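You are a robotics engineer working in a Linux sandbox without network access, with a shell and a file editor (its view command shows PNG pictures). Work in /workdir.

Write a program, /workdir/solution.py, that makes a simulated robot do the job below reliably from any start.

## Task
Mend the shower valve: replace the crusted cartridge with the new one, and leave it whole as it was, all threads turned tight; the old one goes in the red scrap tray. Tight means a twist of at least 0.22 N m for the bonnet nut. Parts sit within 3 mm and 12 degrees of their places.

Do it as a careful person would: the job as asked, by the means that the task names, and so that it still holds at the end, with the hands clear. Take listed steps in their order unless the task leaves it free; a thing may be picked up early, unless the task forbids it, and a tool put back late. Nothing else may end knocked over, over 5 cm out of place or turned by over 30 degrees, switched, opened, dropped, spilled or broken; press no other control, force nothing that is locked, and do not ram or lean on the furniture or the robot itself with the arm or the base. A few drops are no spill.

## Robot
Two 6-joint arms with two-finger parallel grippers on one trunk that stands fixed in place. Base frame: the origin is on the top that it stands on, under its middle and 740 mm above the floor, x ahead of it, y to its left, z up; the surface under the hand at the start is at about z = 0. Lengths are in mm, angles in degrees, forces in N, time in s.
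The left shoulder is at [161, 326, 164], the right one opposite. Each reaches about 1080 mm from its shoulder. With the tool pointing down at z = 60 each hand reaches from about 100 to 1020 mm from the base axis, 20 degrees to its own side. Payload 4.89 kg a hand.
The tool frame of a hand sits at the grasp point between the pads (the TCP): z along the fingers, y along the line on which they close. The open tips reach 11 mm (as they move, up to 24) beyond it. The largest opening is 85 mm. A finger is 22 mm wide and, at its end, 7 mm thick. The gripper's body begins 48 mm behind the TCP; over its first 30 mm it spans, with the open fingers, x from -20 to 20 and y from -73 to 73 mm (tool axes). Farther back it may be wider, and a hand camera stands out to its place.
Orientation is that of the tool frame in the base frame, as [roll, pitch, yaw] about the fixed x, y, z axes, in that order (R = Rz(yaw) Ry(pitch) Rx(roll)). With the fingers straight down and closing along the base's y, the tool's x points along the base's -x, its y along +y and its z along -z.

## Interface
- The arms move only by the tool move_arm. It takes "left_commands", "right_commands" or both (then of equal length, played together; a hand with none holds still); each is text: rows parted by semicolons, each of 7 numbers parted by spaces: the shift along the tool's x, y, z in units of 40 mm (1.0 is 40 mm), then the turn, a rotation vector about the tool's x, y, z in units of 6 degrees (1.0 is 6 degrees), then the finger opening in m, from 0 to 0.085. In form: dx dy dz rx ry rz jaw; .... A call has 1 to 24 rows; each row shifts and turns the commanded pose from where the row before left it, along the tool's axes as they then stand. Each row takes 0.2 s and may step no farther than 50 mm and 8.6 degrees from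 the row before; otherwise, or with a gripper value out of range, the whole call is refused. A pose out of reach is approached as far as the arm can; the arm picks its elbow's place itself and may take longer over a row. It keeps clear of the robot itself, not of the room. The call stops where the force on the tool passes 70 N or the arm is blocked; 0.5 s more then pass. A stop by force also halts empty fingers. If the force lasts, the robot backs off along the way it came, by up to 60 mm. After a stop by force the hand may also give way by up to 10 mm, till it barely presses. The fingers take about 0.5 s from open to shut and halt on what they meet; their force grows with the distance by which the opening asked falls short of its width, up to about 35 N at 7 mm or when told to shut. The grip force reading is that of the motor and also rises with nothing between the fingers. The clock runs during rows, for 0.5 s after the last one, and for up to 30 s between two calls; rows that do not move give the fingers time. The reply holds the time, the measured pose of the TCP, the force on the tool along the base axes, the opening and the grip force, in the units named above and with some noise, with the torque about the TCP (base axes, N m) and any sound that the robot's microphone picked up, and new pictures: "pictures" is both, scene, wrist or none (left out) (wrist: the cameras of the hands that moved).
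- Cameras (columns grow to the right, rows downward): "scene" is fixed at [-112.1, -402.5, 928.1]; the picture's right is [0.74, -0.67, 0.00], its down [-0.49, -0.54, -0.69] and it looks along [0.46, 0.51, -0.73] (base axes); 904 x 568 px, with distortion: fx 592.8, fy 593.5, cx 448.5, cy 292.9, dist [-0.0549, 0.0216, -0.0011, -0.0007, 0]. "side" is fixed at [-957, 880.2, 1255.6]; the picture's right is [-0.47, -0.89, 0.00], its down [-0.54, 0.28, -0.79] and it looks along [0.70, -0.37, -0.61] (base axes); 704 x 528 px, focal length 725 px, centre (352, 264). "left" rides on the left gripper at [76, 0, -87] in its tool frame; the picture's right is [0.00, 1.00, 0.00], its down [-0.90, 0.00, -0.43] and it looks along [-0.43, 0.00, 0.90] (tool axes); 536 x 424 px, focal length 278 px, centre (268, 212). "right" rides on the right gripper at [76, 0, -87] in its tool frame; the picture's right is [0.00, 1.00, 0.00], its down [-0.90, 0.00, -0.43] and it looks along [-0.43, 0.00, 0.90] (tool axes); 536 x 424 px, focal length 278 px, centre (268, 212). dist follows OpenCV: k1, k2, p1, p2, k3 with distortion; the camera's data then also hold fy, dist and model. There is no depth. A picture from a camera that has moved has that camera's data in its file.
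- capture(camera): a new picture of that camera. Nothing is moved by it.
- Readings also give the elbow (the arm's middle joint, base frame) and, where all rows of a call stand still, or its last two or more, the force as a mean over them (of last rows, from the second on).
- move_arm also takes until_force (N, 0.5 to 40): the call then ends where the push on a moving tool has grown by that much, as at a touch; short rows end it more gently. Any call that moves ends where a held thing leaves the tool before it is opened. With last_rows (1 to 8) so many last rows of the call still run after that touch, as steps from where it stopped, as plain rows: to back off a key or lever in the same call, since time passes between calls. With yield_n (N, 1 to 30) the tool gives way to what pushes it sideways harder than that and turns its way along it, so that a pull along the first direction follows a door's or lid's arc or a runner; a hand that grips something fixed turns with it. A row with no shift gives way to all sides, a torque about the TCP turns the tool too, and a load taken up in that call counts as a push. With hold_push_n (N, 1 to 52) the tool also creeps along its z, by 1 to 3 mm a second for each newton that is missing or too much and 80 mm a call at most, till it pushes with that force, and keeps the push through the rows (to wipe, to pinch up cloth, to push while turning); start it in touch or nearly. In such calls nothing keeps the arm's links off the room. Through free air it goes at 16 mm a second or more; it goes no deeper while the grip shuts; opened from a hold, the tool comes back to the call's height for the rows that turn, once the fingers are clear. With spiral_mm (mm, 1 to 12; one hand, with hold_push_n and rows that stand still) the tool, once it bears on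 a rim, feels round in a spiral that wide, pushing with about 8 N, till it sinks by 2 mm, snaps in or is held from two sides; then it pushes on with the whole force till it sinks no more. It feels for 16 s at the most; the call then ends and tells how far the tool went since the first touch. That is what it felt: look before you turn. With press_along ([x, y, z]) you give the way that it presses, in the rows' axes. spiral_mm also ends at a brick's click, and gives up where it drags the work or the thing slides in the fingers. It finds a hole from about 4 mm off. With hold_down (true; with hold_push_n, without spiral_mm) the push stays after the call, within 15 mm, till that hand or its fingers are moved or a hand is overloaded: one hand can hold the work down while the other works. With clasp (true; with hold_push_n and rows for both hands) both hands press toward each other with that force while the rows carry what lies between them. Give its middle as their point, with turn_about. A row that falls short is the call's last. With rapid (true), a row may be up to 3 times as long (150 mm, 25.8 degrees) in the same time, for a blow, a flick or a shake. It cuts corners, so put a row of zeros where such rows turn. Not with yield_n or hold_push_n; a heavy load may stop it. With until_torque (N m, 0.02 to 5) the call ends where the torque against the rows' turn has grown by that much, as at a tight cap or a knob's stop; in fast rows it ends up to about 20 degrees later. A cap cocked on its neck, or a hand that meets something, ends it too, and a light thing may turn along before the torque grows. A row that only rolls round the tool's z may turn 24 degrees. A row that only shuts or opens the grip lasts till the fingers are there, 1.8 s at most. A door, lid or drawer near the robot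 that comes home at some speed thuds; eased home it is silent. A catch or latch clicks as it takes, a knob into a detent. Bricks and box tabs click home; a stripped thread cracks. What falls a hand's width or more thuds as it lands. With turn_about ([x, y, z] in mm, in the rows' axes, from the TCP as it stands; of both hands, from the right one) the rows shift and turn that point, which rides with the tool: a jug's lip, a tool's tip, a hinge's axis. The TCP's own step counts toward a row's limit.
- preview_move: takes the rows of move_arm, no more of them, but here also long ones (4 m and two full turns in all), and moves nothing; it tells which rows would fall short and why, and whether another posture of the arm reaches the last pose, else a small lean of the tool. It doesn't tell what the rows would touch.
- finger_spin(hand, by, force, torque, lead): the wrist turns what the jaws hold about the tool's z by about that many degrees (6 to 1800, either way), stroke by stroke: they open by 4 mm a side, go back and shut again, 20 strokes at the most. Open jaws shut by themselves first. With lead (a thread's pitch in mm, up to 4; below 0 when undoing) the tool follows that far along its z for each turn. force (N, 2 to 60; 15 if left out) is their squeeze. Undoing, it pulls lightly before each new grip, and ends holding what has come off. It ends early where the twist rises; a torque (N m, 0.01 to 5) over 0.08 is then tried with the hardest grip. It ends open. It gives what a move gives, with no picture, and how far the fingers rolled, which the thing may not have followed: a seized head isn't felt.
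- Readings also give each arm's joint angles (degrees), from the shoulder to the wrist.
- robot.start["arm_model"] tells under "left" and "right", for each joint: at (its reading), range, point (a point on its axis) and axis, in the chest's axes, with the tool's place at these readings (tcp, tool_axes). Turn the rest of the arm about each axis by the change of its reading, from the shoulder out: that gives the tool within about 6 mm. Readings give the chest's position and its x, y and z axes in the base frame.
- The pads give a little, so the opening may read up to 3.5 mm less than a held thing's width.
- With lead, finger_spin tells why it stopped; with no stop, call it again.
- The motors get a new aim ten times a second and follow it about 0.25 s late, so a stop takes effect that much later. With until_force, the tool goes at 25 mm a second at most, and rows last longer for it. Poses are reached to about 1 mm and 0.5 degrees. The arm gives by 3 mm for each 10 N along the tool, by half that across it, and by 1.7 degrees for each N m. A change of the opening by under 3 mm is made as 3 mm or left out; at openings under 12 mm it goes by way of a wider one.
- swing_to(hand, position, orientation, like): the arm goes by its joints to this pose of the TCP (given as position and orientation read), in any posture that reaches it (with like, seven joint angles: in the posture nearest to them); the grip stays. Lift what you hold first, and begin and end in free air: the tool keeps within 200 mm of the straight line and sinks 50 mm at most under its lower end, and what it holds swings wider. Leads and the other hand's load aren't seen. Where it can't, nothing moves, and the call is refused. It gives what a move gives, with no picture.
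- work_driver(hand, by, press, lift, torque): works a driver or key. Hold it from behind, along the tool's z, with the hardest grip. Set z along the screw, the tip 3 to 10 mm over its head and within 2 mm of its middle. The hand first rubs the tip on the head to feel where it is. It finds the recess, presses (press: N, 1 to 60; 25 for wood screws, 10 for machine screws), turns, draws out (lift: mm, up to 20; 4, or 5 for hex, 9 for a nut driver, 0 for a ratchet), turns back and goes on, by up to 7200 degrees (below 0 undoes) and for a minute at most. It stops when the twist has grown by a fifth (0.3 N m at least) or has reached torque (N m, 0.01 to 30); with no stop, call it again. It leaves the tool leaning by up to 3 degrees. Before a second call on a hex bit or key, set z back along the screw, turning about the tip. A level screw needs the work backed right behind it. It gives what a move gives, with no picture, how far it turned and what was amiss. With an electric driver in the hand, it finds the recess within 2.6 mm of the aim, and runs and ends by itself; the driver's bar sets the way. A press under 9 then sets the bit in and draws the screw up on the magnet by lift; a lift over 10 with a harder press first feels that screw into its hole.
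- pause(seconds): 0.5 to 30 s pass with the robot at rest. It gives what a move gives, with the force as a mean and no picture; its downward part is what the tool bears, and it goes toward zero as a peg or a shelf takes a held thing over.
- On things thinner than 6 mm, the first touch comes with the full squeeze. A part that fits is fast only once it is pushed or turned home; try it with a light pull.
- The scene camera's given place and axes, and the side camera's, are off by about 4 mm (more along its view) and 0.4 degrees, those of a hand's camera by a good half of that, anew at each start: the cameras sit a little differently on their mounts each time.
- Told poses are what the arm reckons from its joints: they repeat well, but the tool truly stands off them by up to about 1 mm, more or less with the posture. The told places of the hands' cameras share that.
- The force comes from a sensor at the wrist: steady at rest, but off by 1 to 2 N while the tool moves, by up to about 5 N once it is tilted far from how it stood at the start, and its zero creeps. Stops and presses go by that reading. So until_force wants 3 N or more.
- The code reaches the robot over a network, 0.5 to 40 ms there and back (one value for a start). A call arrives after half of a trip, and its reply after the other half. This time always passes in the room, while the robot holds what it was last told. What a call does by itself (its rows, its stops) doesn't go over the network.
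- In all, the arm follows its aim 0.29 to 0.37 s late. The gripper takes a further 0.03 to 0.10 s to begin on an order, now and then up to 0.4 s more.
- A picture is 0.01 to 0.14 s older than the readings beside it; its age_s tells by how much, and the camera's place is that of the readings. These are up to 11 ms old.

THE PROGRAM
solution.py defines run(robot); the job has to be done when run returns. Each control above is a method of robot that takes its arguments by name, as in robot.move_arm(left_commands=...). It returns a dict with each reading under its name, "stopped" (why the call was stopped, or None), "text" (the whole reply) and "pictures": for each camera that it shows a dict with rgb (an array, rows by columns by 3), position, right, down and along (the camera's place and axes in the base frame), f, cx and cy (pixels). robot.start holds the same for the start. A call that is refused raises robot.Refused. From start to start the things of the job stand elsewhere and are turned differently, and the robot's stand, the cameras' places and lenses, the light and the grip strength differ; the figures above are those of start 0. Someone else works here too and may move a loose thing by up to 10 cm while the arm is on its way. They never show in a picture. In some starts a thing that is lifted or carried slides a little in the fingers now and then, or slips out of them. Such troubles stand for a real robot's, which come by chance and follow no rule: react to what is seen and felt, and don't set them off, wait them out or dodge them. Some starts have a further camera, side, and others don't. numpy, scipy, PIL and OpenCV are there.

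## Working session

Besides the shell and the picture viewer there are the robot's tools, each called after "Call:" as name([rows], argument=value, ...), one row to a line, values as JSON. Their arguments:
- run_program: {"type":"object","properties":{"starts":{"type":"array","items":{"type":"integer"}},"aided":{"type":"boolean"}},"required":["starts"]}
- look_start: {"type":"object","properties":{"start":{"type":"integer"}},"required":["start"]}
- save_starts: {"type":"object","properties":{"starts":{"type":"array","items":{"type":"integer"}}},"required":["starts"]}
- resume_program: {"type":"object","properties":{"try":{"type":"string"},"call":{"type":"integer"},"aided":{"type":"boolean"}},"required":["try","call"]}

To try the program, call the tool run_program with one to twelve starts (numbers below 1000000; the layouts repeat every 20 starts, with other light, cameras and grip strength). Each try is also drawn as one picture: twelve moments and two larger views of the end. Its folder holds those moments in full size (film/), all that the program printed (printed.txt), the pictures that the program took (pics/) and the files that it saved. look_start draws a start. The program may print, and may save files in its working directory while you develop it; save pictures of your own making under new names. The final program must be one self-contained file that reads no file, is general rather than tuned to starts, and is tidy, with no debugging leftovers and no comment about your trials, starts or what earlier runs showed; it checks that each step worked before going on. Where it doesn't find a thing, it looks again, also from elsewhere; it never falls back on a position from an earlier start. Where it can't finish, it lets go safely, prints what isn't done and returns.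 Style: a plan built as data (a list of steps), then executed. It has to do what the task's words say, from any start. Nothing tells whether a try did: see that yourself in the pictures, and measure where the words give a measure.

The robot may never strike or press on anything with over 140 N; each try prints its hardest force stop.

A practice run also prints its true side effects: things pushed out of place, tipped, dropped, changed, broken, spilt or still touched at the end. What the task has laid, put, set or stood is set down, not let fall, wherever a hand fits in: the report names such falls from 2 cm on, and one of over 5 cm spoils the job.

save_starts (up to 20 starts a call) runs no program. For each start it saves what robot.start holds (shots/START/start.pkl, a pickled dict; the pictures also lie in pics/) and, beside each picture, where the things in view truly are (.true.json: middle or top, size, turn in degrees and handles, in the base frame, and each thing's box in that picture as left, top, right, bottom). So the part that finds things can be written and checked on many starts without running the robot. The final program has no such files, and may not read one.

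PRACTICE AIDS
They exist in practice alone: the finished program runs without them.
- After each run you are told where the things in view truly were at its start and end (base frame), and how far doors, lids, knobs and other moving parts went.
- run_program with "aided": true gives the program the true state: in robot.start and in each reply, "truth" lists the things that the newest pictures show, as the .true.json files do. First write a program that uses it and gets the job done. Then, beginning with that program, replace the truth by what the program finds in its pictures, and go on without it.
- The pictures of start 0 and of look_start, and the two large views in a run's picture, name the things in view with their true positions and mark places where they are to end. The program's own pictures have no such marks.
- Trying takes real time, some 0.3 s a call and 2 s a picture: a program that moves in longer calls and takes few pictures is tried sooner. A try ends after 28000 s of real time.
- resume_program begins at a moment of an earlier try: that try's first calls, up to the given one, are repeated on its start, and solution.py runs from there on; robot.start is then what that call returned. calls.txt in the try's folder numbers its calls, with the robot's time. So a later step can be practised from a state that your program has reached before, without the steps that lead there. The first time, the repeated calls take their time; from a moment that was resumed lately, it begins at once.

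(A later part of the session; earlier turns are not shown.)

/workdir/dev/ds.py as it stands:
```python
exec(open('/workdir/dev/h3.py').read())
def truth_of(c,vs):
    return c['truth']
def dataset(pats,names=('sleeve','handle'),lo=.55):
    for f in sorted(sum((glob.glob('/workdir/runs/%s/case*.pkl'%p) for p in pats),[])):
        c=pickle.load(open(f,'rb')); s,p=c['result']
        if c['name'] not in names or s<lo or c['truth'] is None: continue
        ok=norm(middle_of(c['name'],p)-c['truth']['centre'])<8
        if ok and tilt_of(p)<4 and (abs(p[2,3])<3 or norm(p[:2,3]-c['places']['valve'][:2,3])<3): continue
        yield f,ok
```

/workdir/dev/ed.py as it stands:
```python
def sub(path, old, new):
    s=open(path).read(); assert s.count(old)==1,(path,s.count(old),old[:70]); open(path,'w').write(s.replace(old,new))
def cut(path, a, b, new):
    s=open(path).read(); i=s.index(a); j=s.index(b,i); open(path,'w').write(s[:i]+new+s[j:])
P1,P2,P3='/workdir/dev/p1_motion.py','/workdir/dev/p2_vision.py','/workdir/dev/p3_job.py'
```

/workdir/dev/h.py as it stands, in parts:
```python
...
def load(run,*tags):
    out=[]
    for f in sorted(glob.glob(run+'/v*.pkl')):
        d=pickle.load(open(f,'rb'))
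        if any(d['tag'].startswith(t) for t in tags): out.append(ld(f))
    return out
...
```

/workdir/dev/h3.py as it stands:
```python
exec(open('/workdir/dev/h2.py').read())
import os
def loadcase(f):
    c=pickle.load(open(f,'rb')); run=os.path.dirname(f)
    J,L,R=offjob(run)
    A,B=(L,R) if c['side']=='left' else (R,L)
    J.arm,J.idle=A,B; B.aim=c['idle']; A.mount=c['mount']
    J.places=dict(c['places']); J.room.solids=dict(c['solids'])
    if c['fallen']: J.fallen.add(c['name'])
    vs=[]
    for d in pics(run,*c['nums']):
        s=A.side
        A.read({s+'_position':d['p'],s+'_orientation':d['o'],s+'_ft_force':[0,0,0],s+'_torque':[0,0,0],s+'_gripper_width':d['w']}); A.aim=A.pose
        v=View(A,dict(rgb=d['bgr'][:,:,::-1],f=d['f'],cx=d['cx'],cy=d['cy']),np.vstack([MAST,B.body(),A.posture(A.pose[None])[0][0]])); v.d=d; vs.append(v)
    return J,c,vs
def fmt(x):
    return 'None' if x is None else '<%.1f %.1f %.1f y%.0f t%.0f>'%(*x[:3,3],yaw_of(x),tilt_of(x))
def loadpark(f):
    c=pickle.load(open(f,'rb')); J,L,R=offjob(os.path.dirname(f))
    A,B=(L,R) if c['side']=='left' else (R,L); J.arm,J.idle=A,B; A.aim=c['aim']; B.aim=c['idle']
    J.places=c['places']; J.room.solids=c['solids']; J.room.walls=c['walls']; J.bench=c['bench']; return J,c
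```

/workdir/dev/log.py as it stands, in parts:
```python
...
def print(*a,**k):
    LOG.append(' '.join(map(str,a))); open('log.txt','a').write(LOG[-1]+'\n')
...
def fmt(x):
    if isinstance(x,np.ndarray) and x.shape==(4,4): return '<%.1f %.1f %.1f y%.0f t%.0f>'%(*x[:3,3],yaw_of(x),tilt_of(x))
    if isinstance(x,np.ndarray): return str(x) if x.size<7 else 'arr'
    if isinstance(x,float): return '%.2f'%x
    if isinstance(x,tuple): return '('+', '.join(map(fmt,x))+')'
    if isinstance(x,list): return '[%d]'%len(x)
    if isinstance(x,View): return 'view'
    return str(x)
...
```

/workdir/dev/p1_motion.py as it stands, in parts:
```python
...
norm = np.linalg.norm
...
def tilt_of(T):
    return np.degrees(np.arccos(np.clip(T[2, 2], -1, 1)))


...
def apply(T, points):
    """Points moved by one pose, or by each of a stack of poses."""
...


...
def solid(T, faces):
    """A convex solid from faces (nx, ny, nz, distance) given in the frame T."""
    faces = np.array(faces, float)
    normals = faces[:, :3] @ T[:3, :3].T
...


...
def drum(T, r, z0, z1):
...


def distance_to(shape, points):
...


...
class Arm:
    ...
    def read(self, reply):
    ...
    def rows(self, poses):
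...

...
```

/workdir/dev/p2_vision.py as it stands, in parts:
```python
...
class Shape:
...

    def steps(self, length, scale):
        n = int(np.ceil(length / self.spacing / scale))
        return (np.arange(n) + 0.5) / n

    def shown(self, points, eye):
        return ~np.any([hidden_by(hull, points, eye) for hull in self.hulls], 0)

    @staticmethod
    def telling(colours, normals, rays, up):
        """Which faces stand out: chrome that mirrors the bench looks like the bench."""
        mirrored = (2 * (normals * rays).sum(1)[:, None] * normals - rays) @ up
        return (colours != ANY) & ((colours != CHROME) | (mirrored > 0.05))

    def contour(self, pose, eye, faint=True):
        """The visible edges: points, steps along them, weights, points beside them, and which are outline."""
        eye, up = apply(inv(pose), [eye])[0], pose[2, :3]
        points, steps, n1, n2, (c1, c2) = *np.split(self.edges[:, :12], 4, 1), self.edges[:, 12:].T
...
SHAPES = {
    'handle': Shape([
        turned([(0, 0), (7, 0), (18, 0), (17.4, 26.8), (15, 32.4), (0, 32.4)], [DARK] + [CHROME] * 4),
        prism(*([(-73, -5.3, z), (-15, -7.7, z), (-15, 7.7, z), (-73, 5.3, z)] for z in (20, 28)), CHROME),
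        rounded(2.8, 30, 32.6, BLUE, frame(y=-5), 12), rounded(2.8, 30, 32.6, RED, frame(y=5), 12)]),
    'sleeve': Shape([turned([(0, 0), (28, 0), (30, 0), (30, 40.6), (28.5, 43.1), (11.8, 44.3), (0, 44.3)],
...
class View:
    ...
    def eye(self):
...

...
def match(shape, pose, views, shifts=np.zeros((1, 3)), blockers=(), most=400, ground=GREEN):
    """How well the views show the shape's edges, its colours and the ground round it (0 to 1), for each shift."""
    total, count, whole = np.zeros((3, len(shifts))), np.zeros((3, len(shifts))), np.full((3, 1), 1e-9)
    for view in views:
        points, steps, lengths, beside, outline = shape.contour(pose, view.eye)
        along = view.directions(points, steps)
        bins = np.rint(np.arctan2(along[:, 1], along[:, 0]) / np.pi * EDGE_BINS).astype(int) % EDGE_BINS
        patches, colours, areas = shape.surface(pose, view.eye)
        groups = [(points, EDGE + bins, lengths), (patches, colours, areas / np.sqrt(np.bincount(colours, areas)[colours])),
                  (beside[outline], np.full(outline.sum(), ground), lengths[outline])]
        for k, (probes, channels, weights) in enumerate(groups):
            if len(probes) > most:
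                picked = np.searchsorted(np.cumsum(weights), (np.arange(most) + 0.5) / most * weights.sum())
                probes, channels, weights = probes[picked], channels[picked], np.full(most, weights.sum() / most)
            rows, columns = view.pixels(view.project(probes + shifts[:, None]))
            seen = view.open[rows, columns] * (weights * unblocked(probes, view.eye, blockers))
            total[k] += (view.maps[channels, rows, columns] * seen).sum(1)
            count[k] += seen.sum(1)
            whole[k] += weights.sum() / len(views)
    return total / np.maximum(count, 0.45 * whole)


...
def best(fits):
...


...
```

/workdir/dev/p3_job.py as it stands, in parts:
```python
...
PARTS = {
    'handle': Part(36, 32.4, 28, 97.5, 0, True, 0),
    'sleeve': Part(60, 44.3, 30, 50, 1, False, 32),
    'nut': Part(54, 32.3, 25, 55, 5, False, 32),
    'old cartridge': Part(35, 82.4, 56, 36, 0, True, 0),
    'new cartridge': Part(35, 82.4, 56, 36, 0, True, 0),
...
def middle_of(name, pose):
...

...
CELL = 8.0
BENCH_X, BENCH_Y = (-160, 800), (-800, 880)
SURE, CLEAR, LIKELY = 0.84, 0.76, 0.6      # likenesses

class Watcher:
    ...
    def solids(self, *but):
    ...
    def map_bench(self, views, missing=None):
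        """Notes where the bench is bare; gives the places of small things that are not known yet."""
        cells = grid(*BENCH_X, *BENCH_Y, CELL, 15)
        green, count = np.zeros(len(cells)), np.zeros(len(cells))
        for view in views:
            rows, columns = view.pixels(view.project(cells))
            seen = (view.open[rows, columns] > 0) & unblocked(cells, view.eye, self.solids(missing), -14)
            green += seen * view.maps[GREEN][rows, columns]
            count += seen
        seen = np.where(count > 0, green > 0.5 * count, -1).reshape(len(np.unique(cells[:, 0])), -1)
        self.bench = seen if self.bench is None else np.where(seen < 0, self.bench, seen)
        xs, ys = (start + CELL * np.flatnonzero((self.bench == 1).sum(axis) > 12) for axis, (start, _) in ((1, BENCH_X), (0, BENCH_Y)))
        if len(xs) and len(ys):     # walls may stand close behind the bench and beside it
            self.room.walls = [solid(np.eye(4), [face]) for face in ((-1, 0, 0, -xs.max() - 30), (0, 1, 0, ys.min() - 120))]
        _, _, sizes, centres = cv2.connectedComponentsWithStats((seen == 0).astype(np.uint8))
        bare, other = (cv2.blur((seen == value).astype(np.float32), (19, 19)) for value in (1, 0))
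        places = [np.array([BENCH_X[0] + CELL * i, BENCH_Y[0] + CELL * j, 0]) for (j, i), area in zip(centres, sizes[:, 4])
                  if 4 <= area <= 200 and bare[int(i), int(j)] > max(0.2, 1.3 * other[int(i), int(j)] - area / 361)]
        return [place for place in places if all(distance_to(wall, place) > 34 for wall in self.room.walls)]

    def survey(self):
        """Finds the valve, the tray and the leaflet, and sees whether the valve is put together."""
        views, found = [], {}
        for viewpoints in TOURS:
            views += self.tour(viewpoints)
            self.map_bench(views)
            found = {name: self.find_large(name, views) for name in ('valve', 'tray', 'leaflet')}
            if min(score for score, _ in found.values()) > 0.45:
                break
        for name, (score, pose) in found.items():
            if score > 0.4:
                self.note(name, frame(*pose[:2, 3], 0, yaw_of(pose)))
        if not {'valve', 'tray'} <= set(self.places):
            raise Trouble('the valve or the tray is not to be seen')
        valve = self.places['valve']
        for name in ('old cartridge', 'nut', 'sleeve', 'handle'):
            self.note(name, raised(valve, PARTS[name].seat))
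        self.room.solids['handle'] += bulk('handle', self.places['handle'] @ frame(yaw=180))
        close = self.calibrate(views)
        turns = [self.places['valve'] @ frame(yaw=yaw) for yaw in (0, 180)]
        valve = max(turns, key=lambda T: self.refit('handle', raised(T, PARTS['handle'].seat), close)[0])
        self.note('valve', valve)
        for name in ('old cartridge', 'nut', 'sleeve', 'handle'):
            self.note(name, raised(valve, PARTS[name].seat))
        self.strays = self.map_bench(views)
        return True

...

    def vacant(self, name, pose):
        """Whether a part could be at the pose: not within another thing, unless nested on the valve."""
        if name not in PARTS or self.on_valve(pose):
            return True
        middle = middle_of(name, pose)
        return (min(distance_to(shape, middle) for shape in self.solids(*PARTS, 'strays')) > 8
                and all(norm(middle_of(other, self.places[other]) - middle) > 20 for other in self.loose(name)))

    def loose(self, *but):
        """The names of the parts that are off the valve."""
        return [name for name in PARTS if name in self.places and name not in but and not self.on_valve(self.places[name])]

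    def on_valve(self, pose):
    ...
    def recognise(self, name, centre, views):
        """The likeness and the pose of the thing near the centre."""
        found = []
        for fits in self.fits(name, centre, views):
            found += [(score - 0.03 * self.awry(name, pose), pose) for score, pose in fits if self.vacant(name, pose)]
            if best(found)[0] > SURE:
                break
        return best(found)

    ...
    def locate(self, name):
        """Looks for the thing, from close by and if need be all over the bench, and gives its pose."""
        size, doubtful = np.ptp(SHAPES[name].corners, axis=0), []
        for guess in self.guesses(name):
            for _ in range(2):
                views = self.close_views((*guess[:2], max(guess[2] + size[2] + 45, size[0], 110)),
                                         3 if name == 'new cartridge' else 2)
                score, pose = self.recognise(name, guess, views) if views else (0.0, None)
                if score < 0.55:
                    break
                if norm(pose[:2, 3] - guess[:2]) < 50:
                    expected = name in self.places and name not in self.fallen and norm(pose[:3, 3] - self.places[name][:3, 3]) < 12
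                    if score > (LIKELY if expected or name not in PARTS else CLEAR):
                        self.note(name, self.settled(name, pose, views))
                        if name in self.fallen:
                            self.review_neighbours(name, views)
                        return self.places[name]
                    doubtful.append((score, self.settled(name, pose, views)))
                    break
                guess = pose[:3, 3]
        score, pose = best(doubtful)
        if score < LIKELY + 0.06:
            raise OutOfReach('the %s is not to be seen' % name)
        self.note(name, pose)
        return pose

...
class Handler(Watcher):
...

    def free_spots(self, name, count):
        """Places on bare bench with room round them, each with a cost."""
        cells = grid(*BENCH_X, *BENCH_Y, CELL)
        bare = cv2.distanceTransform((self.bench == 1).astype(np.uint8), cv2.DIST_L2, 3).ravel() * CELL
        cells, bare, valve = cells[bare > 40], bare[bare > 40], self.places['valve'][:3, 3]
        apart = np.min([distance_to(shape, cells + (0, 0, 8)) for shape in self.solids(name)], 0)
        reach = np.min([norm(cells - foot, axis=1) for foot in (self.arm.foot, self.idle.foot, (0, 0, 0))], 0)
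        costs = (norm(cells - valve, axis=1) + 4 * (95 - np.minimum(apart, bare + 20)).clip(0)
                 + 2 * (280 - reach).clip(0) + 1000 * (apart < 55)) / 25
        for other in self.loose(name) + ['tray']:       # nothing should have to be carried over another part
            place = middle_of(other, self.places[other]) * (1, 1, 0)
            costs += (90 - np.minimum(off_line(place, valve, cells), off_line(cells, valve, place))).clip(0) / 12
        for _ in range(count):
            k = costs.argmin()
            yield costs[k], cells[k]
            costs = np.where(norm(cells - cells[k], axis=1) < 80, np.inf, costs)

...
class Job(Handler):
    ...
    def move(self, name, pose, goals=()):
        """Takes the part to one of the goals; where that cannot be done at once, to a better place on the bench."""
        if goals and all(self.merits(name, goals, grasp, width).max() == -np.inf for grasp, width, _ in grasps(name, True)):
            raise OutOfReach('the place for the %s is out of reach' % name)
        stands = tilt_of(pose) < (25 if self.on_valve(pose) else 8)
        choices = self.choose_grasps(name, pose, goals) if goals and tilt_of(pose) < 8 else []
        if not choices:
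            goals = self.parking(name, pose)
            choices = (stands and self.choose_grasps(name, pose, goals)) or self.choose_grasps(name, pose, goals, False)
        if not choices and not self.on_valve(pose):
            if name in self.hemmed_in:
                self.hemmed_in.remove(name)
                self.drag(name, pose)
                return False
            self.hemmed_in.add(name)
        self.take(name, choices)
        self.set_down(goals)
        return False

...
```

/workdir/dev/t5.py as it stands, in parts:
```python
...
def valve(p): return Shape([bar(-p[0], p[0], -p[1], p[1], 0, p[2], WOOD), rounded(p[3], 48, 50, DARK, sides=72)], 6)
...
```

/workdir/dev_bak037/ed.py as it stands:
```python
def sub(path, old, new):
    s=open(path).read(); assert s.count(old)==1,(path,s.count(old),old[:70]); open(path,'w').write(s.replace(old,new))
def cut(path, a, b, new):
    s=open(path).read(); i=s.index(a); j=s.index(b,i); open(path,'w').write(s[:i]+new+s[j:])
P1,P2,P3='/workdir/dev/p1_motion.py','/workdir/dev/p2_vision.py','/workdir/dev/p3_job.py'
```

View /workdir/dev/a.png

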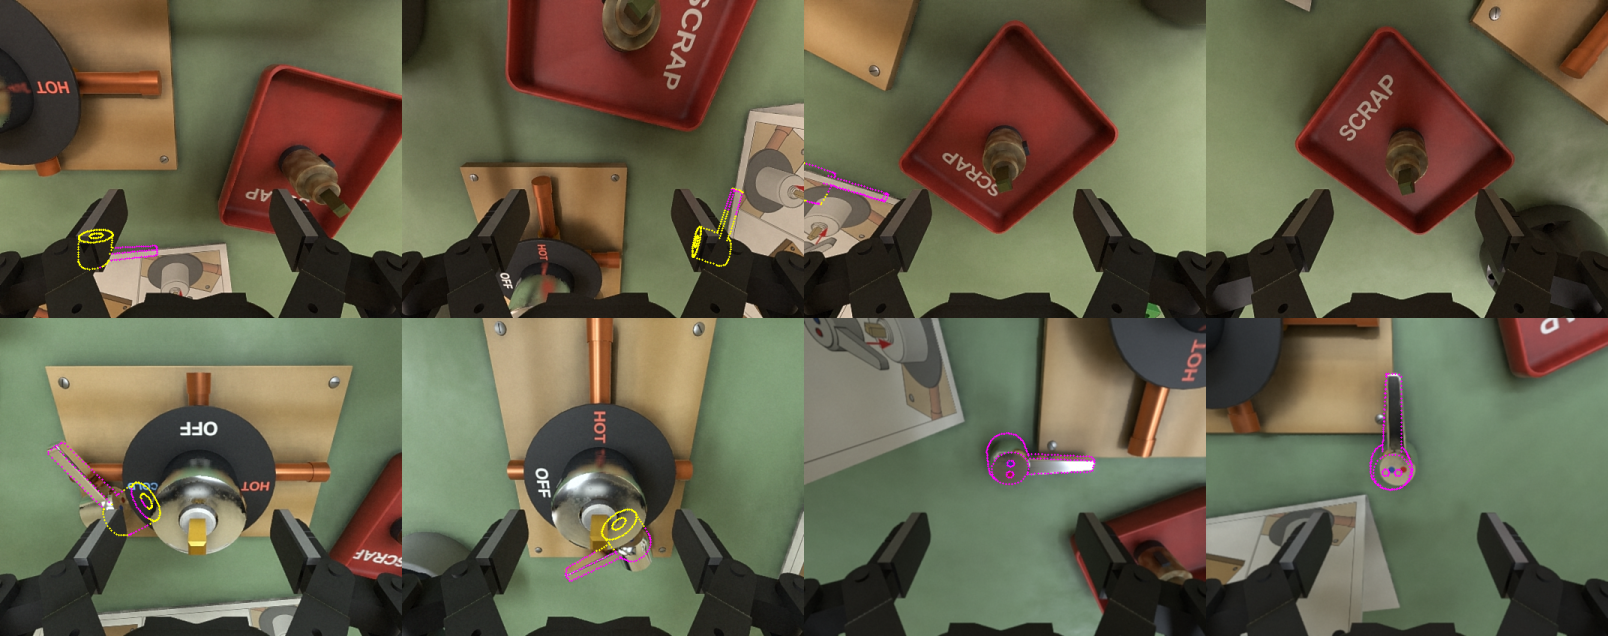

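```bash
cd /workdir && cat > /tmp/e.py <<'EOF'
exec(open('/workdir/dev/ed.py').read())
sub(P2,"np.maximum(count, 0.45 * whole)","np.maximum(count, 0.42 * min(len(views), 2) * whole)")
cut(P3,"    def vacant(self","    def loose(self",'''    def vacant(self, name, pose):
        """Whether a part could be at the pose: not within other things, unless nested on the valve."""
        if name not in PARTS or self.on_valve(pose):
            return True
        points = apply(pose, SHAPES[name].faces[::8, :3])
        depth = np.min([points[:, 2]] + [distance_to(shape, points) for shape in self.solids(name, 'strays')], 0)
        return (depth < -4).mean() < 0.2 and all(norm(middle_of(other, self.places[other]) - middle_of(name, pose)) > 15
                                                 for other in self.loose(name))

''')
sub(P3,"SURE, CLEAR, LIKELY = 0.84, 0.76, 0.6 ","SURE, CLEAR, LIKELY = 0.8, 0.73, 0.6  ")
sub(P3,'''            if best(found)[0] > SURE:
                break
''','''            score, pose = best(found)
            if score > SURE or (score > CLEAR and self.expected(name, pose)):
                break
''')
sub(P3,'''                    expected = name in self.places and name not in self.fallen and norm(pose[:3, 3] - self.places[name][:3, 3]) < 12
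                    if score > (LIKELY if expected or name not in PARTS else CLEAR):''','''                    if score > (LIKELY if self.expected(name, pose) or name not in PARTS else CLEAR):''')
sub(P3,'''    @staticmethod
    def awry(''','''    def expected(self, name, pose):
        return name in self.places and name not in self.fallen and norm(pose[:3, 3] - self.places[name][:3, 3]) < 12

    @staticmethod
    def awry(''')
cut(P3,"        xs, ys = (start + CELL","    def survey(",'''        rows, columns = (np.flatnonzero((self.bench == 1).sum(axis) > 12) for axis in (1, 0))
        if not len(rows) or not len(columns):
            return []
        back, side = BENCH_X[0] + CELL * rows[-1] + 30, BENCH_Y[0] + CELL * columns[0] - 120
        self.room.walls = [solid(np.eye(4), [face]) for face in ((-1, 0, 0, -back), (0, 1, 0, side))]
        inner = np.full_like(seen, -1)
        within = np.s_[rows[0] + 2:rows[-1] - 1, columns[0] + 2:columns[-1] - 1]
        inner[within] = seen[within]
        _, _, sizes, centres = cv2.connectedComponentsWithStats((inner == 0).astype(np.uint8))
        bare, other = (cv2.blur((inner == value).astype(np.float32), (19, 19)) for value in (1, 0))
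        return [np.array([BENCH_X[0] + CELL * i, BENCH_Y[0] + CELL * j, 0]) for (j, i), area in zip(centres, sizes[:, 4])
                if 4 <= area <= 200 and bare[int(i), int(j)] > max(0.2, 1.3 * other[int(i), int(j)] - area / 361)]

''')
sub(P3,'''"""Notes where the bench is bare; gives the places of small things that are not known yet."""''',
 '''"""Notes the bare bench and the walls that may stand by it; gives the places of unknown small things."""''')
sub(P3,'''        if not choices and not self.on_valve(pose):
''','''        if not self.on_valve(pose) and (not choices or self.under_plate(name, pose)):
            choices = []
''')
sub(P3,'''    def free_spots(self''','''    def under_plate(self, name, pose):
        return distance_to(drum(self.places['valve'], 59, 0, 46), apply(pose, SHAPES[name].corners)).min() < -1.5

    def free_spots(self''')
EOF
python3 /tmp/e.py; cat > /tmp/t.py <<'EOF'
exec(open('/workdir/dev/ds.py').read())
part=int(sys.argv[1]); n_ok=0
F=sorted(sum((glob.glob('/workdir/runs/%s/case*.pkl'%p) for p in ['030_start[24]','031*','034*','038*']),[]))
rng=np.random.default_rng(0); low={}
for i,f in enumerate(F):
    skip=rng.random()
    if i%2!=part: continue
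    c=pickle.load(open(f,'rb')); s,p=c['result']; n=c['name']
    if c['truth'] is None: continue
    near=norm(np.array(c['truth']['centre'][:2])-c['centre'][:2])<110
    if not near and (s<.72 or skip>.25): continue
    if near and tilt_of(p)>80 and n=='handle' and skip>.4 and s>.84: continue
    J,c,vs=loadcase(f); t=time.time(); s2,p2=J.recognise(n,c['centre'],vs); t=time.time()-t
    err=norm(middle_of(n,p2)-c['truth']['centre']) if p2 is not None else 999; dt=abs(tilt_of(p2)-c['truth']['tilt']) if p2 is not None else 0
    if near and err<5 and dt<8 and s2>CLEAR: n_ok+=1; low[n]=min(low.get(n,1),round(s2,2)); continue
    if near or s2>.6: print(f[14:-4],n,'near' if near else 'FAR','old %.2f new %.2f err %.0f dt %.0f %.0fs'%(s,s2,err,dt,t),fmt(p2),c['truth']['centre'],c['truth']['tilt'],flush=True)
print(n_ok,low)
EOF
(timeout 560 python3 /tmp/t.py 0 > /tmp/o0 2>&1 & timeout 560 python3 /tmp/t.py 1 > /tmp/o1 2>&1; wait); cat /tmp/o0 /tmp/o1
```

```text
030_start4/case084 sleeve near old 0.90 new 0.80 err 1 dt 179 0s <582.7 411.2 -0.1 y2 t1> [582.0, 411.0, 22.0] 180
038_start12/case182 sleeve FAR old 0.75 new 0.64 err 1420 dt 113 12s <210.5 -1.2 35.5 y157 t67> [752.0, 1076.0, -718.0] 180
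038_start16/case130 handle near old 0.68 new 0.70 err 6 dt 4 61s <248.5 38.3 27.8 y76 t86> [219.0, 44.0, 38.0] 90
038_start16/case153 handle near old 0.74 new 0.78 err 9 dt 1 50s <249.8 37.6 28.7 y48 t89> [219.0, 44.0, 38.0] 90
038_start16/case206 handle near old 0.66 new 0.76 err 7 dt 2 50s <252.3 38.6 28.7 y93 t88> [219.0, 44.0, 38.0] 90
038_start16/case221 handle near old 0.76 new 0.71 err 10 dt 2 51s <252.9 36.0 24.3 y91 t88> [219.0, 44.0, 38.0] 90
038_start16/case225 handle near old 0.75 new 0.62 err 5 dt 29 63s <253.0 37.3 41.2 y168 t119> [219.0, 44.0, 38.0] 90
038_start12/case255 sleeve FAR old 0.76 new 0.61 err 1429 dt 92 16s <287.0 -59.9 39.9 y110 t88> [752.0, 1076.0, -718.0] 180
038_start14/case215 sleeve FAR old 0.82 new 0.61 err 715 dt 30 6s <151.7 -98.6 44.2 y153 t60> [715.0, 365.0, 29.0] 90
038_start16/case132 handle near old 0.80 new 0.82 err 9 dt 4 31s <249.4 40.4 24.5 y86 t86> [219.0, 44.0, 38.0] 90
038_start16/case147 handle near old 0.71 new 0.71 err 9 dt 2 55s <251.7 33.7 22.4 y101 t88> [219.0, 44.0, 38.0] 90
038_start16/case151 handle near old 0.71 new 0.75 err 8 dt 3 61s <250.2 37.3 29.0 y147 t93> [219.0, 44.0, 38.0] 90
038_start16/case163 handle near old 0.63 new 0.77 err 7 dt 4 54s <249.5 38.2 28.1 y71 t86> [219.0, 44.0, 38.0] 90
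038_start16/case182 handle near old 0.70 new 0.74 err 15 dt 3 54s <238.7 66.3 26.5 y89 t87> [219.0, 44.0, 38.0] 90
```

```bash
cd /workdir; ls; wc -l dev/p1_motion.py dev/p2_vision.py dev/p3_job.py; cat dev/build.sh
```

```text
dev
dev_bak023
dev_bak037
pics
runs
shots
solution.py
start0
  351 dev/p1_motion.py
  382 dev/p2_vision.py
  891 dev/p3_job.py
 1624 total
#!/bin/bash
cd /workdir; cat dev/p1_motion.py dev/p2_vision.py dev/p3_job.py > solution.py
for f in "$@"; do cat dev/$f.py >> solution.py; done
python3 -c "exec(open('solution.py').read())"
```

```bash
cd /workdir; cat dev/p2_vision.py
```

```text
# ---------------------------------------------------------------------------------------------
# Shapes of the things. Each stands on its origin; levers, keys and notches point along -x.
# ---------------------------------------------------------------------------------------------

ANY, GREEN, OTHER, BRASS, BLUE, RED, WOOD, DARK, WHITE, CHROME, EDGE = range(-1, 10)
EDGE_BINS = 8


def turned(profile, colours, at=np.eye(4), sides=36):
    """A convex piece from its profile of (radius, z), with a colour for each band."""
    a = (np.arange(sides) + 0.5) * 2 * np.pi / sides
    ring = np.c_[np.cos(a), np.sin(a)] / np.cos(np.pi / sides)
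    return np.array([apply(at, np.c_[r * ring, np.full(sides, z)]) for r, z in profile]), colours


def rounded(r, z0, z1, colour, at=np.eye(4), sides=36):
    return turned([(0, z0), (r, z0), (r, z1), (0, z1)], [colour] * 3, at, sides)


def prism(lower, upper, colour):
    """A convex piece between two polygons that run anticlockwise as seen from the upper one."""
    lower, upper = np.array(lower, float), np.array(upper, float)
    return np.array([0 * lower + lower.mean(0), lower, upper, 0 * upper + upper.mean(0)]), [colour] * 3


def bar(x0, x1, y0, y1, z0, z1, colour):
    return prism(*([(x0, y0, z), (x1, y0, z), (x1, y1, z), (x0, y1, z)] for z in (z0, z1)), colour)


def hidden_by(shape, points, eye, inset=0.25):
    """Which points the convex solid hides from the eye."""
    room = shape[1] - inset - points @ shape[0].T
    rate = (eye - points) @ shape[0].T
    t = room / np.where(abs(rate) < 1e-9, 1e-9, rate)
    return np.where(rate < 0, t, 0).max(1).clip(0) < np.where(rate >= 0, t, 1).min(1).clip(None, 1)


class Shape:
    """Samples of the faces and edges of convex pieces, and what a camera sees of them."""

    def __init__(self, pieces, spacing=3.0):
        self.spacing, self.hulls = spacing, []
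        faces, edges = [], []
        for rings, colours in pieces:
            low, high = rings[:-1], rings[1:]
            low2, high2 = np.roll(low, -1, 1), np.roll(high, -1, 1)
            normals = np.cross(high2 - low, high - low2) / 2
            areas = norm(normals, axis=2)
            normals /= areas[..., None]
            planes = np.c_[normals.reshape(-1, 3), (normals * low).sum(2).ravel()]
            planes = planes[np.unique(planes.round(2) + 0.0, axis=0, return_index=True)[1]]
            self.hulls.append((planes[:, :3], planes[:, 3]))
            for i, j in np.ndindex(areas.shape):
                a, b, c, d = low[i, j], low2[i, j], high[i, j], high2[i, j]
                across, along = self.steps(max(norm(b - a), norm(d - c)), 1.5), self.steps(norm(c - a), 1.5)
                for u, v in itertools.product(across, along):
                    share = 2 * ((1 - v) * norm(b - a) + v * norm(d - c)) / (norm(b - a) + norm(d - c))
                    faces.append([*(1 - v) * (a + u * (b - a)) + v * (c + u * (d - c)), *normals[i, j], colours[i],
                                  share * areas[i, j] / len(across) / len(along)])
                for end, other in ((c, (i, j - 1)), (b, (i - 1, j)))[:2 if i else 1]:
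                    steps = self.steps(norm(end - a), 1)
                    edges += [[*a + t * (end - a), *(end - a) / len(steps), *normals[i, j], *normals[other],
                               colours[i], colours[other[0]]] for t in steps]
        self.faces, self.edges = np.array(faces), np.array(edges)
        self.corners = np.unique(np.vstack([rings.reshape(-1, 3) for rings, _ in pieces]).round(2), axis=0)
        self.middle = (self.corners.min(0) + self.corners.max(0)) / 2

    def resting(self, turn):
        """The pose with that turn whose middle is over the origin and whose lowest point is at z = 0."""
        x, y, _ = apply(turn, [self.middle])[0]
        return frame(-x, -y, -apply(turn, self.corners)[:, 2].min()) @ turn

    def steps(self, length, scale):
        n = int(np.ceil(length / self.spacing / scale))
        return (np.arange(n) + 0.5) / n

    def shown(self, points, eye):
        return ~np.any([hidden_by(hull, points, eye) for hull in self.hulls], 0)

    @staticmethod
    def telling(colours, normals, rays, up):
        """Which faces stand out: chrome that mirrors the bench looks like the bench."""
        mirrored = (2 * (normals * rays).sum(1)[:, None] * normals - rays) @ up
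        return (colours != ANY) & ((colours != CHROME) | (mirrored > 0.05))

    def contour(self, pose, eye, faint=True):
        """The visible edges: points, steps along them, weights, points beside them, and which are outline."""
        eye, up = apply(inv(pose), [eye])[0], pose[2, :3]
        points, steps, n1, n2, (c1, c2) = *np.split(self.edges[:, :12], 4, 1), self.edges[:, 12:].T
        rays = (eye - points) / norm(eye - points, axis=1)[:, None]
        front1, front2 = (n1 * rays).sum(1) > 0, (n2 * rays).sum(1) > 0
        tells1, tells2 = (front & self.telling(c, n, rays, up) for front, c, n in ((front1, c1, n1), (front2, c2, n2)))
        crease = front1 & front2 & (((n1 * n2).sum(1) < 0.87) | (c1 != c2))
        shiny = faint & (front1 & (c1 == CHROME) | front2 & (c2 == CHROME))
        keep = np.flatnonzero(((front1 != front2) | crease) & (tells1 | tells2 | shiny))
        keep = keep[self.shown(points[keep], eye)]
        points, steps, rays = points[keep], steps[keep], rays[keep]
        outward = np.cross(steps, rays)
        lengths = norm(outward, axis=1)
        outward *= (np.sign((outward * (n1 + n2)[keep]).sum(1)) / np.maximum(lengths, 1e-6))[:, None]
        beside = points + self.spacing * outward
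        outline = ~crease[keep] & self.shown(beside + 2 * (points - eye), eye)
        weights = lengths * np.where((crease & (c1 == c2) & (tells1 == tells2))[keep], 0.35, 1)
        return apply(pose, points), steps @ pose[:3, :3].T, weights, apply(pose, beside), outline

    def surface(self, pose, eye):
        """The visible face samples: points, colours and apparent areas."""
        eye = apply(inv(pose), [eye])[0]
        points, normals, (colours, areas) = self.faces[:, :3], self.faces[:, 3:6], self.faces[:, 6:].T
        rays = (eye - points) / norm(eye - points, axis=1)[:, None]
        colours, areas = colours.astype(int), areas * (normals * rays).sum(1)
        keep = np.flatnonzero((areas > 0) & self.telling(colours, normals, rays, pose[2, :3]))
        keep = keep[::1 + len(keep) // 400]
        keep = keep[self.shown(points[keep], eye)]
        return apply(pose, points[keep]), colours[keep], areas[keep]


def cartridge(body, band, stem):
    return Shape([
        turned([(0, 0), (15.5, 0), (17.5, 2), (17.5, 13.2), (17.5, 45.5), (16, 46.2), (0, 46.2)],
               [body, body, band, body, body, body]),
        turned([(0, 45), (10.5, 45), (10.5, 61.1), (9, 61.8), (0, 61.8)], [body] * 4, sides=24),
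        turned([(0, 61), (4.45, 61), (4.45, 80.9), (3.05, 82.4), (0, 82.4)], [stem] * 4, sides=4),
        bar(-21, -16, -3.9, 3.9, 21.6, 38, band)])


SHAPES = {
    'handle': Shape([
        turned([(0, 0), (7, 0), (18, 0), (17.4, 26.8), (15, 32.4), (0, 32.4)], [DARK] + [CHROME] * 4),
        prism(*([(-73, -5.3, z), (-15, -7.7, z), (-15, 7.7, z), (-73, 5.3, z)] for z in (20, 28)), CHROME),
        rounded(2.8, 30, 32.6, BLUE, frame(y=-5), 12), rounded(2.8, 30, 32.6, RED, frame(y=5), 12)]),
    'sleeve': Shape([turned([(0, 0), (28, 0), (30, 0), (30, 40.6), (28.5, 43.1), (11.8, 44.3), (0, 44.3)],
                            [ANY, CHROME, CHROME, CHROME, CHROME, ANY])]),
    'nut': Shape([turned([(0, 0), (22.5, 0), (27, 0), (27, 29.8), (25, 32.3), (11.3, 32.3), (0, 32.3)],
                         [ANY, BRASS, BRASS, BRASS, BRASS, ANY])]),
    'old cartridge': cartridge(OTHER, DARK, ANY),
    'new cartridge': cartridge(WHITE, BLUE, BRASS),
    'valve': Shape([bar(-84.85, 84.85, -119.8, 119.8, 0, 12.3, WOOD), rounded(59.8, 48, 50, DARK, sides=72)], 6),
    'tray': Shape([bar(-80, 80, -65, 65, 0, 30, RED)], 6),
    'leaflet': Shape([prism(*([(0, y, 0), (193, y, 0), (150, y, 265)] for y in (210, -210)), OTHER)], 16),
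}


# ---------------------------------------------------------------------------------------------
# Pictures of the hand cameras, and the fitting of shapes to them
# ---------------------------------------------------------------------------------------------

def ramp(values, low, high):
    return np.clip((values - low) / (high - low), 0, 1)


def sample(image, uv, interpolation=cv2.INTER_LINEAR):
    uv = np.asarray(uv, np.float32)
    return cv2.remap(image, uv[..., 0], uv[..., 1], interpolation, borderMode=cv2.BORDER_REPLICATE)


class View:
    """A picture of a hand camera, with a map for each colour and each direction of edges."""

    def __init__(self, arm, picture, robot_balls):
        self.arm, self.tool = arm, arm.pose.copy()
        self.f, self.centre = picture['f'], np.array([picture['cx'], picture['cy']]) - 0.5
        rgb = picture['rgb'].astype(np.float32)
        self.tones = cv2.GaussianBlur(np.sqrt(rgb + 4), (0, 0), 0.7)
        self.open = np.zeros(rgb.shape[:2], np.uint8)
        self.open[3:-3, 3:-3] = 1
        self.mask_robot(robot_balls, arm.width)
        self.maps = np.array(self.colour_maps(rgb) + self.edge_maps(), np.float32)

    @property
    def camera(self):
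        return self.tool @ self.arm.mount

    @property
    def eye(self):
        return self.camera[:3, 3]

    def project(self, points, camera=None):
        local = apply(inv(self.camera if camera is None else camera), points)
        return local[..., :2] / np.maximum(local[..., 2:], 1) * self.f + self.centre

    def pixels(self, uv):
        h, w = self.open.shape
        return np.rint(uv[..., 1].clip(0, h - 1)).astype(int), np.rint(uv[..., 0].clip(0, w - 1)).astype(int)

    def sees(self, points):
        return self.open[self.pixels(self.project(points))] > 0

    def mask_robot(self, balls, opening):
        half, tip = opening / 2, tip_depth(opening)
        outlines = [apply(self.tool, list(itertools.product((-20, 20), (-24, 24), (-50, -85))))]
        for s in (-1, 1):
            for corners in ([(-0.5, tip), (8, tip), (-0.5, tip - 38), (14, tip - 22)],
                            [(1, tip - 38), (16, tip - 22), (50 - half * 0.4, -52), (55 - half * 0.4, -85), (14 - half, -85)],
                            [(-half, -60), (20, -60), (20, -85), (-half, -85)]):
                outlines.append(apply(self.tool, [(x, s * (half + y), z) for y, z in corners for x in (-11, 12)]))
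        around = np.array(list(itertools.product((-1, 0, 1), repeat=3)), float)
        around = around[around.any(1)] / norm(around[around.any(1)], axis=1)[:, None]
        depth = apply(inv(self.camera), balls[:, :3])[:, 2]
        outlines += [ball[:3] + 1.1 * ball[3] * around for ball in balls[depth > balls[:, 3] * 1.2 + 10]]
        for points in outlines:
            cv2.fillConvexPoly(self.open, cv2.convexHull(self.project(points).clip(-3000, 3000).astype(np.int32)), 0)

    def colour_maps(self, rgb):
        r, g, b = np.moveaxis(np.log(cv2.GaussianBlur(rgb, (0, 0), 0.8) + 6), 2, 0)
        warm, cool = r - g, b - g
        greenish = (warm < -0.08) & (cool < -0.08) & (self.open > 0)
        bench = [np.median(c[greenish]) for c in (warm, cool, g)] if greenish.sum() > 3000 else (-0.25, -0.25, 4.7)
        warm, cool, light = warm - bench[0], cool - bench[1], g - bench[2]
        green = ramp(np.maximum(warm, cool), 0.17, 0.08) * ramp(cool, -0.45, -0.25)
        brass = ramp(warm - cool, 0.4, 0.8) * ramp(cool, -0.1, -0.4)
        blue = ramp(cool - warm, 0.2, 0.5)
        red = ramp(warm, 0.55, 0.8) * ramp(cool, -0.1, 0.1)
        wood = ramp(warm, 0.3, 0.42) * ramp(warm, 0.95, 0.75) * ramp(cool, 0.1, 0)
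        dark = ramp(light, -0.2, -0.6) * (1 - green) * (1 - red)
        white = (1 - green) * ramp(abs(warm - cool), 0.4, 0.2) * ramp(light, -0.8, -0.4)
        other = (1 - green) * (1 - brass) * (1 - red)
        return [green, other, brass, blue, red, wood, dark, white, other * (1 - wood) * (1 - 0.4 * dark)]

    def edge_maps(self):
        gx, gy = (cv2.Sobel(self.tones, cv2.CV_32F, *order, scale=1 / 8) for order in ((1, 0), (0, 1)))
        xx, xy, yy = (gx * gx).sum(2), (gx * gy).sum(2), (gy * gy).sum(2)
        maps = []
        for a in np.arange(EDGE_BINS) * np.pi / EDGE_BINS:
            across = (np.sin(a) ** 2 * xx - 2 * np.sin(a) * np.cos(a) * xy + np.cos(a) ** 2 * yy).clip(0)
            response = ramp(np.sqrt(across), 0.12, 0.45) * (across / (xx + yy + 1e-6)) ** 5
            maps.append(cv2.GaussianBlur(cv2.dilate(response.astype(np.float32), np.ones((3, 3))), (0, 0), 0.8))
        return maps

    def directions(self, points, steps):
        along = self.project(points + 0.1 * steps) - self.project(points)
        return along / np.maximum(norm(along, axis=1), 1e-9)[:, None]

    def find_edges(self, points, steps, reach):
        """The picture's edges nearest to the given ones: places, normals and how distinct they are."""
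        uv, along = self.project(points), self.directions(points, steps)
        across = along[:, ::-1] * (1, -1)
        offsets = np.arange(-reach - 0.75, reach + 0.76, 0.25)
        lines = uv[:, None] + offsets[:, None] * across[:, None]
        profile = sum(sample(self.tones, lines + k * along[:, None], cv2.INTER_CUBIC) for k in (-1.5, 0, 1.5)) / 3
        slope, offsets = norm(profile[:, 4:] - profile[:, :-4], axis=2), offsets[2:-2]
        a, b, c = slope[:, :-2], slope[:, 1:-1], slope[:, 2:]
        merit = ((b >= a) & (b > c)) * np.sqrt(b) * np.exp(-0.7 * (offsets[1:-1] / reach) ** 2)
        i, k = np.arange(len(uv)), merit.argmax(1)
        offset = offsets[k + 1] + 0.125 * (a - c)[i, k] / np.minimum((a - 2 * b + c)[i, k], -1e-6)
        trust = ramp(b[i, k], 0.12, 0.5) * (merit[i, k] > 0) * self.open[self.pixels(uv)]
        return uv + np.where(trust > 0, offset, 0)[:, None] * across, across, trust


def unblocked(points, eye, blockers, inset=0.0):
    return ~np.any([np.zeros(len(points), bool)] + [hidden_by(shape, points, eye, inset) for shape in blockers], 0)


def match(shape, pose, views, shifts=np.zeros((1, 3)), blockers=(), most=400, ground=GREEN):
    """How well the views show the shape's edges, its colours and the ground round it (0 to 1), for each shift."""
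    total, count, whole = np.zeros((3, len(shifts))), np.zeros((3, len(shifts))), np.full((3, 1), 1e-9)
    for view in views:
        points, steps, lengths, beside, outline = shape.contour(pose, view.eye)
        along = view.directions(points, steps)
        bins = np.rint(np.arctan2(along[:, 1], along[:, 0]) / np.pi * EDGE_BINS).astype(int) % EDGE_BINS
        patches, colours, areas = shape.surface(pose, view.eye)
        groups = [(points, EDGE + bins, lengths), (patches, colours, areas / np.sqrt(np.bincount(colours, areas)[colours])),
                  (beside[outline], np.full(outline.sum(), ground), lengths[outline])]
        for k, (probes, channels, weights) in enumerate(groups):
            if len(probes) > most:
                picked = np.searchsorted(np.cumsum(weights), (np.arange(most) + 0.5) / most * weights.sum())
                probes, channels, weights = probes[picked], channels[picked], np.full(most, weights.sum() / most)
            rows, columns = view.pixels(view.project(probes + shifts[:, None]))
            seen = view.open[rows, columns] * (weights * unblocked(probes, view.eye, blockers))
            total[k] += (view.maps[channels, rows, columns] * seen).sum(1)
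            count[k] += seen.sum(1)
            whole[k] += weights.sum() / len(views)
    return total / np.maximum(count, 0.42 * min(len(views), 2) * whole)


def likeness(shape, pose, views, blockers=()):
    edges, colour, _ = match(shape, pose, views, blockers=blockers)[:, 0]
    return float(edges ** 0.6 * colour ** 0.4)


def fit(shape, pose, views, spread, pivot, blockers=(), reaches=(6, 4, 2.5, 1.5), calibrate=False):
    """The pose that lays the shape's edges on those of the views.

    spread tells how far it may be from the given one, along and about the axes of the frame pivot.
    With calibrate, the mount of the camera is corrected along with it.
    """
    arm, mount, back = views[0].arm, views[0].arm.mount, inv(pivot)
    spread = np.array([*spread, *((3, 3, 3, 0.5, 0.5, 0.5) if calibrate else ())], float)
    x = np.zeros(len(spread))

    def move(x):
        return pivot @ twist(x[:3], x[3:6]) @ back

    def mounted(x):
        return mount @ twist(x[6:9], x[9:]) if calibrate else mount

    for reach in reaches:
        pairs = []
        for view in views:
            points, steps, lengths, _, _ = shape.contour(move(x) @ pose, view.eye, faint=False)
            keep = view.sees(points) & unblocked(points, view.eye, blockers)
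            if keep.any():
                places, normals, trust = view.find_edges(points[keep], steps[keep], reach)
                pairs.append((view, apply(inv(move(x)), points[keep]), places, normals, trust * lengths[keep] / shape.spacing))
        if not pairs:
            break

        def errors(x):
            return np.concatenate([((view.project(apply(move(x), points), view.tool @ mounted(x)) - places) * normals).sum(1)
                                   for view, points, places, normals, _ in pairs])

        for _ in range(4):
            e = errors(x)
            slopes = np.array([errors(x + 0.01 * d) - e for d in np.eye(len(x))]) / 0.01
            weights = np.concatenate([pair[4] for pair in pairs]) / (1 + (3 * e / reach) ** 2) / (0.5 * reach) ** 2
            x = x - np.linalg.solve((slopes * weights) @ slopes.T + np.diag(spread ** -2), (slopes * weights) @ e + x / spread ** 2)
        arm.mount = mounted(x)
    return move(x) @ pose


def grid(x0, x1, y0, y1, step, z=0.0):
    return np.array(list(itertools.product(np.arange(x0, x1 + 1e-6, step), np.arange(y0, y1 + 1e-6, step), [z])))


def search(shape, rests, places, views, blockers=(), tries=8, play=0.5, ground=GREEN):
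    """Likenesses and poses of the best fits among the resting poses at the places; play lets them rise and tilt."""
    for view in views:
        probes = places + (0, 0, apply(rests[0], [shape.middle])[0, 2])
        rows, columns = view.pixels(view.project(probes))
        reach = int(14 * view.f / (view.eye[2] - probes[0, 2])) | 1 if len(places) else 1
        bare = cv2.erode(view.maps[GREEN], np.ones((reach, reach)))[rows, columns] > 0.5
        places = places[~(bare & (view.open[rows, columns] > 0))]
    tiles = np.unique((places[:, :2] - places[:, :2].min(0, initial=1e4)) // (50 * shape.spacing), axis=0, return_inverse=True)[1].ravel()
    rough = []
    for tile in (places[tiles == k] for k in np.unique(tiles)):
        for rest in rests:
            edges, colour, around = match(shape, twist(tile.mean(0)) @ rest, views, tile - tile.mean(0), (), 40, max(ground, 0))
            scores = colour * (edges ** 2 if ground == ANY else (edges + 0.5) * (around + 0.15))
            rough.append((scores.max(), twist(tile[scores.argmax()]) @ rest))
    fits = []
    for _, pose in sorted(rough, key=lambda found: -found[0])[:tries]:
        pivot = twist(apply(pose, [shape.middle])[0])
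        pose = fit(shape, pose, views, (10, 10, play, play, play, 10), pivot, blockers, (8, 5, 3, 2))
        fits.append((likeness(shape, pose, views, blockers), pose))
    return fits


def best(fits):
    return max(fits, key=lambda found: found[0], default=(0.0, None))


def held_pose(shape, pose, view):
    """For a held part: its likeness near the given pose, and the likeness and pose of the best fit after a slide."""
    tool = view.tool

    def refined(pose, spread):
        pivot = twist(apply(pose, [shape.middle])[0] - tool[:3, 3]) @ tool
        pose = fit(shape, pose, [view], spread, pivot, reaches=(5, 3, 2, 1.5))
        return likeness(shape, pose, [view]), pose

    slides = grid(-9, 9, -16.5, 18, 1.5)[:, [0, 2, 1]] @ tool[:3, :3].T
    rough = []
    for swing in range(-18, 19, 6):
        swung = tool @ twist((0, 0, 12), (0, swing, 0)) @ inv(tool) @ pose
        edges, colour, _ = match(shape, swung, [view], slides, most=120)
        scores = edges ** 0.6 * colour ** 0.4
        rough.append((scores.max(), twist(slides[scores.argmax()]) @ swung))
    fits = [refined(start, (3, 0.7, 3, 1, 6, 5)) for _, start in sorted(rough, key=lambda found: -found[0])[:3]]
    return refined(pose, (1.5, 0.5, 1.5, 0.3, 1.5, 3))[0], best(fits)


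def key_shows(pose, views, blockers):
    """How blue the views are where the new cartridge would have its key (0 to 1)."""
    probes = np.array([(-21.1, y, z) for y in (-2, 0, 2) for z in (28, 31, 34, 37)] + [(-19.5, y, 38.1) for y in (-2, 0, 2)])
    blue = [np.full(3, 0.3)]
    for view in views:
        points = apply(pose, probes[SHAPES['new cartridge'].shown(probes, apply(inv(pose), [view.eye])[0])])
        points = points[view.sees(points) & unblocked(points, view.eye, blockers)]
        blue.append(view.maps[BLUE][view.pixels(view.project(points))])
    return np.concatenate(blue).mean()
```

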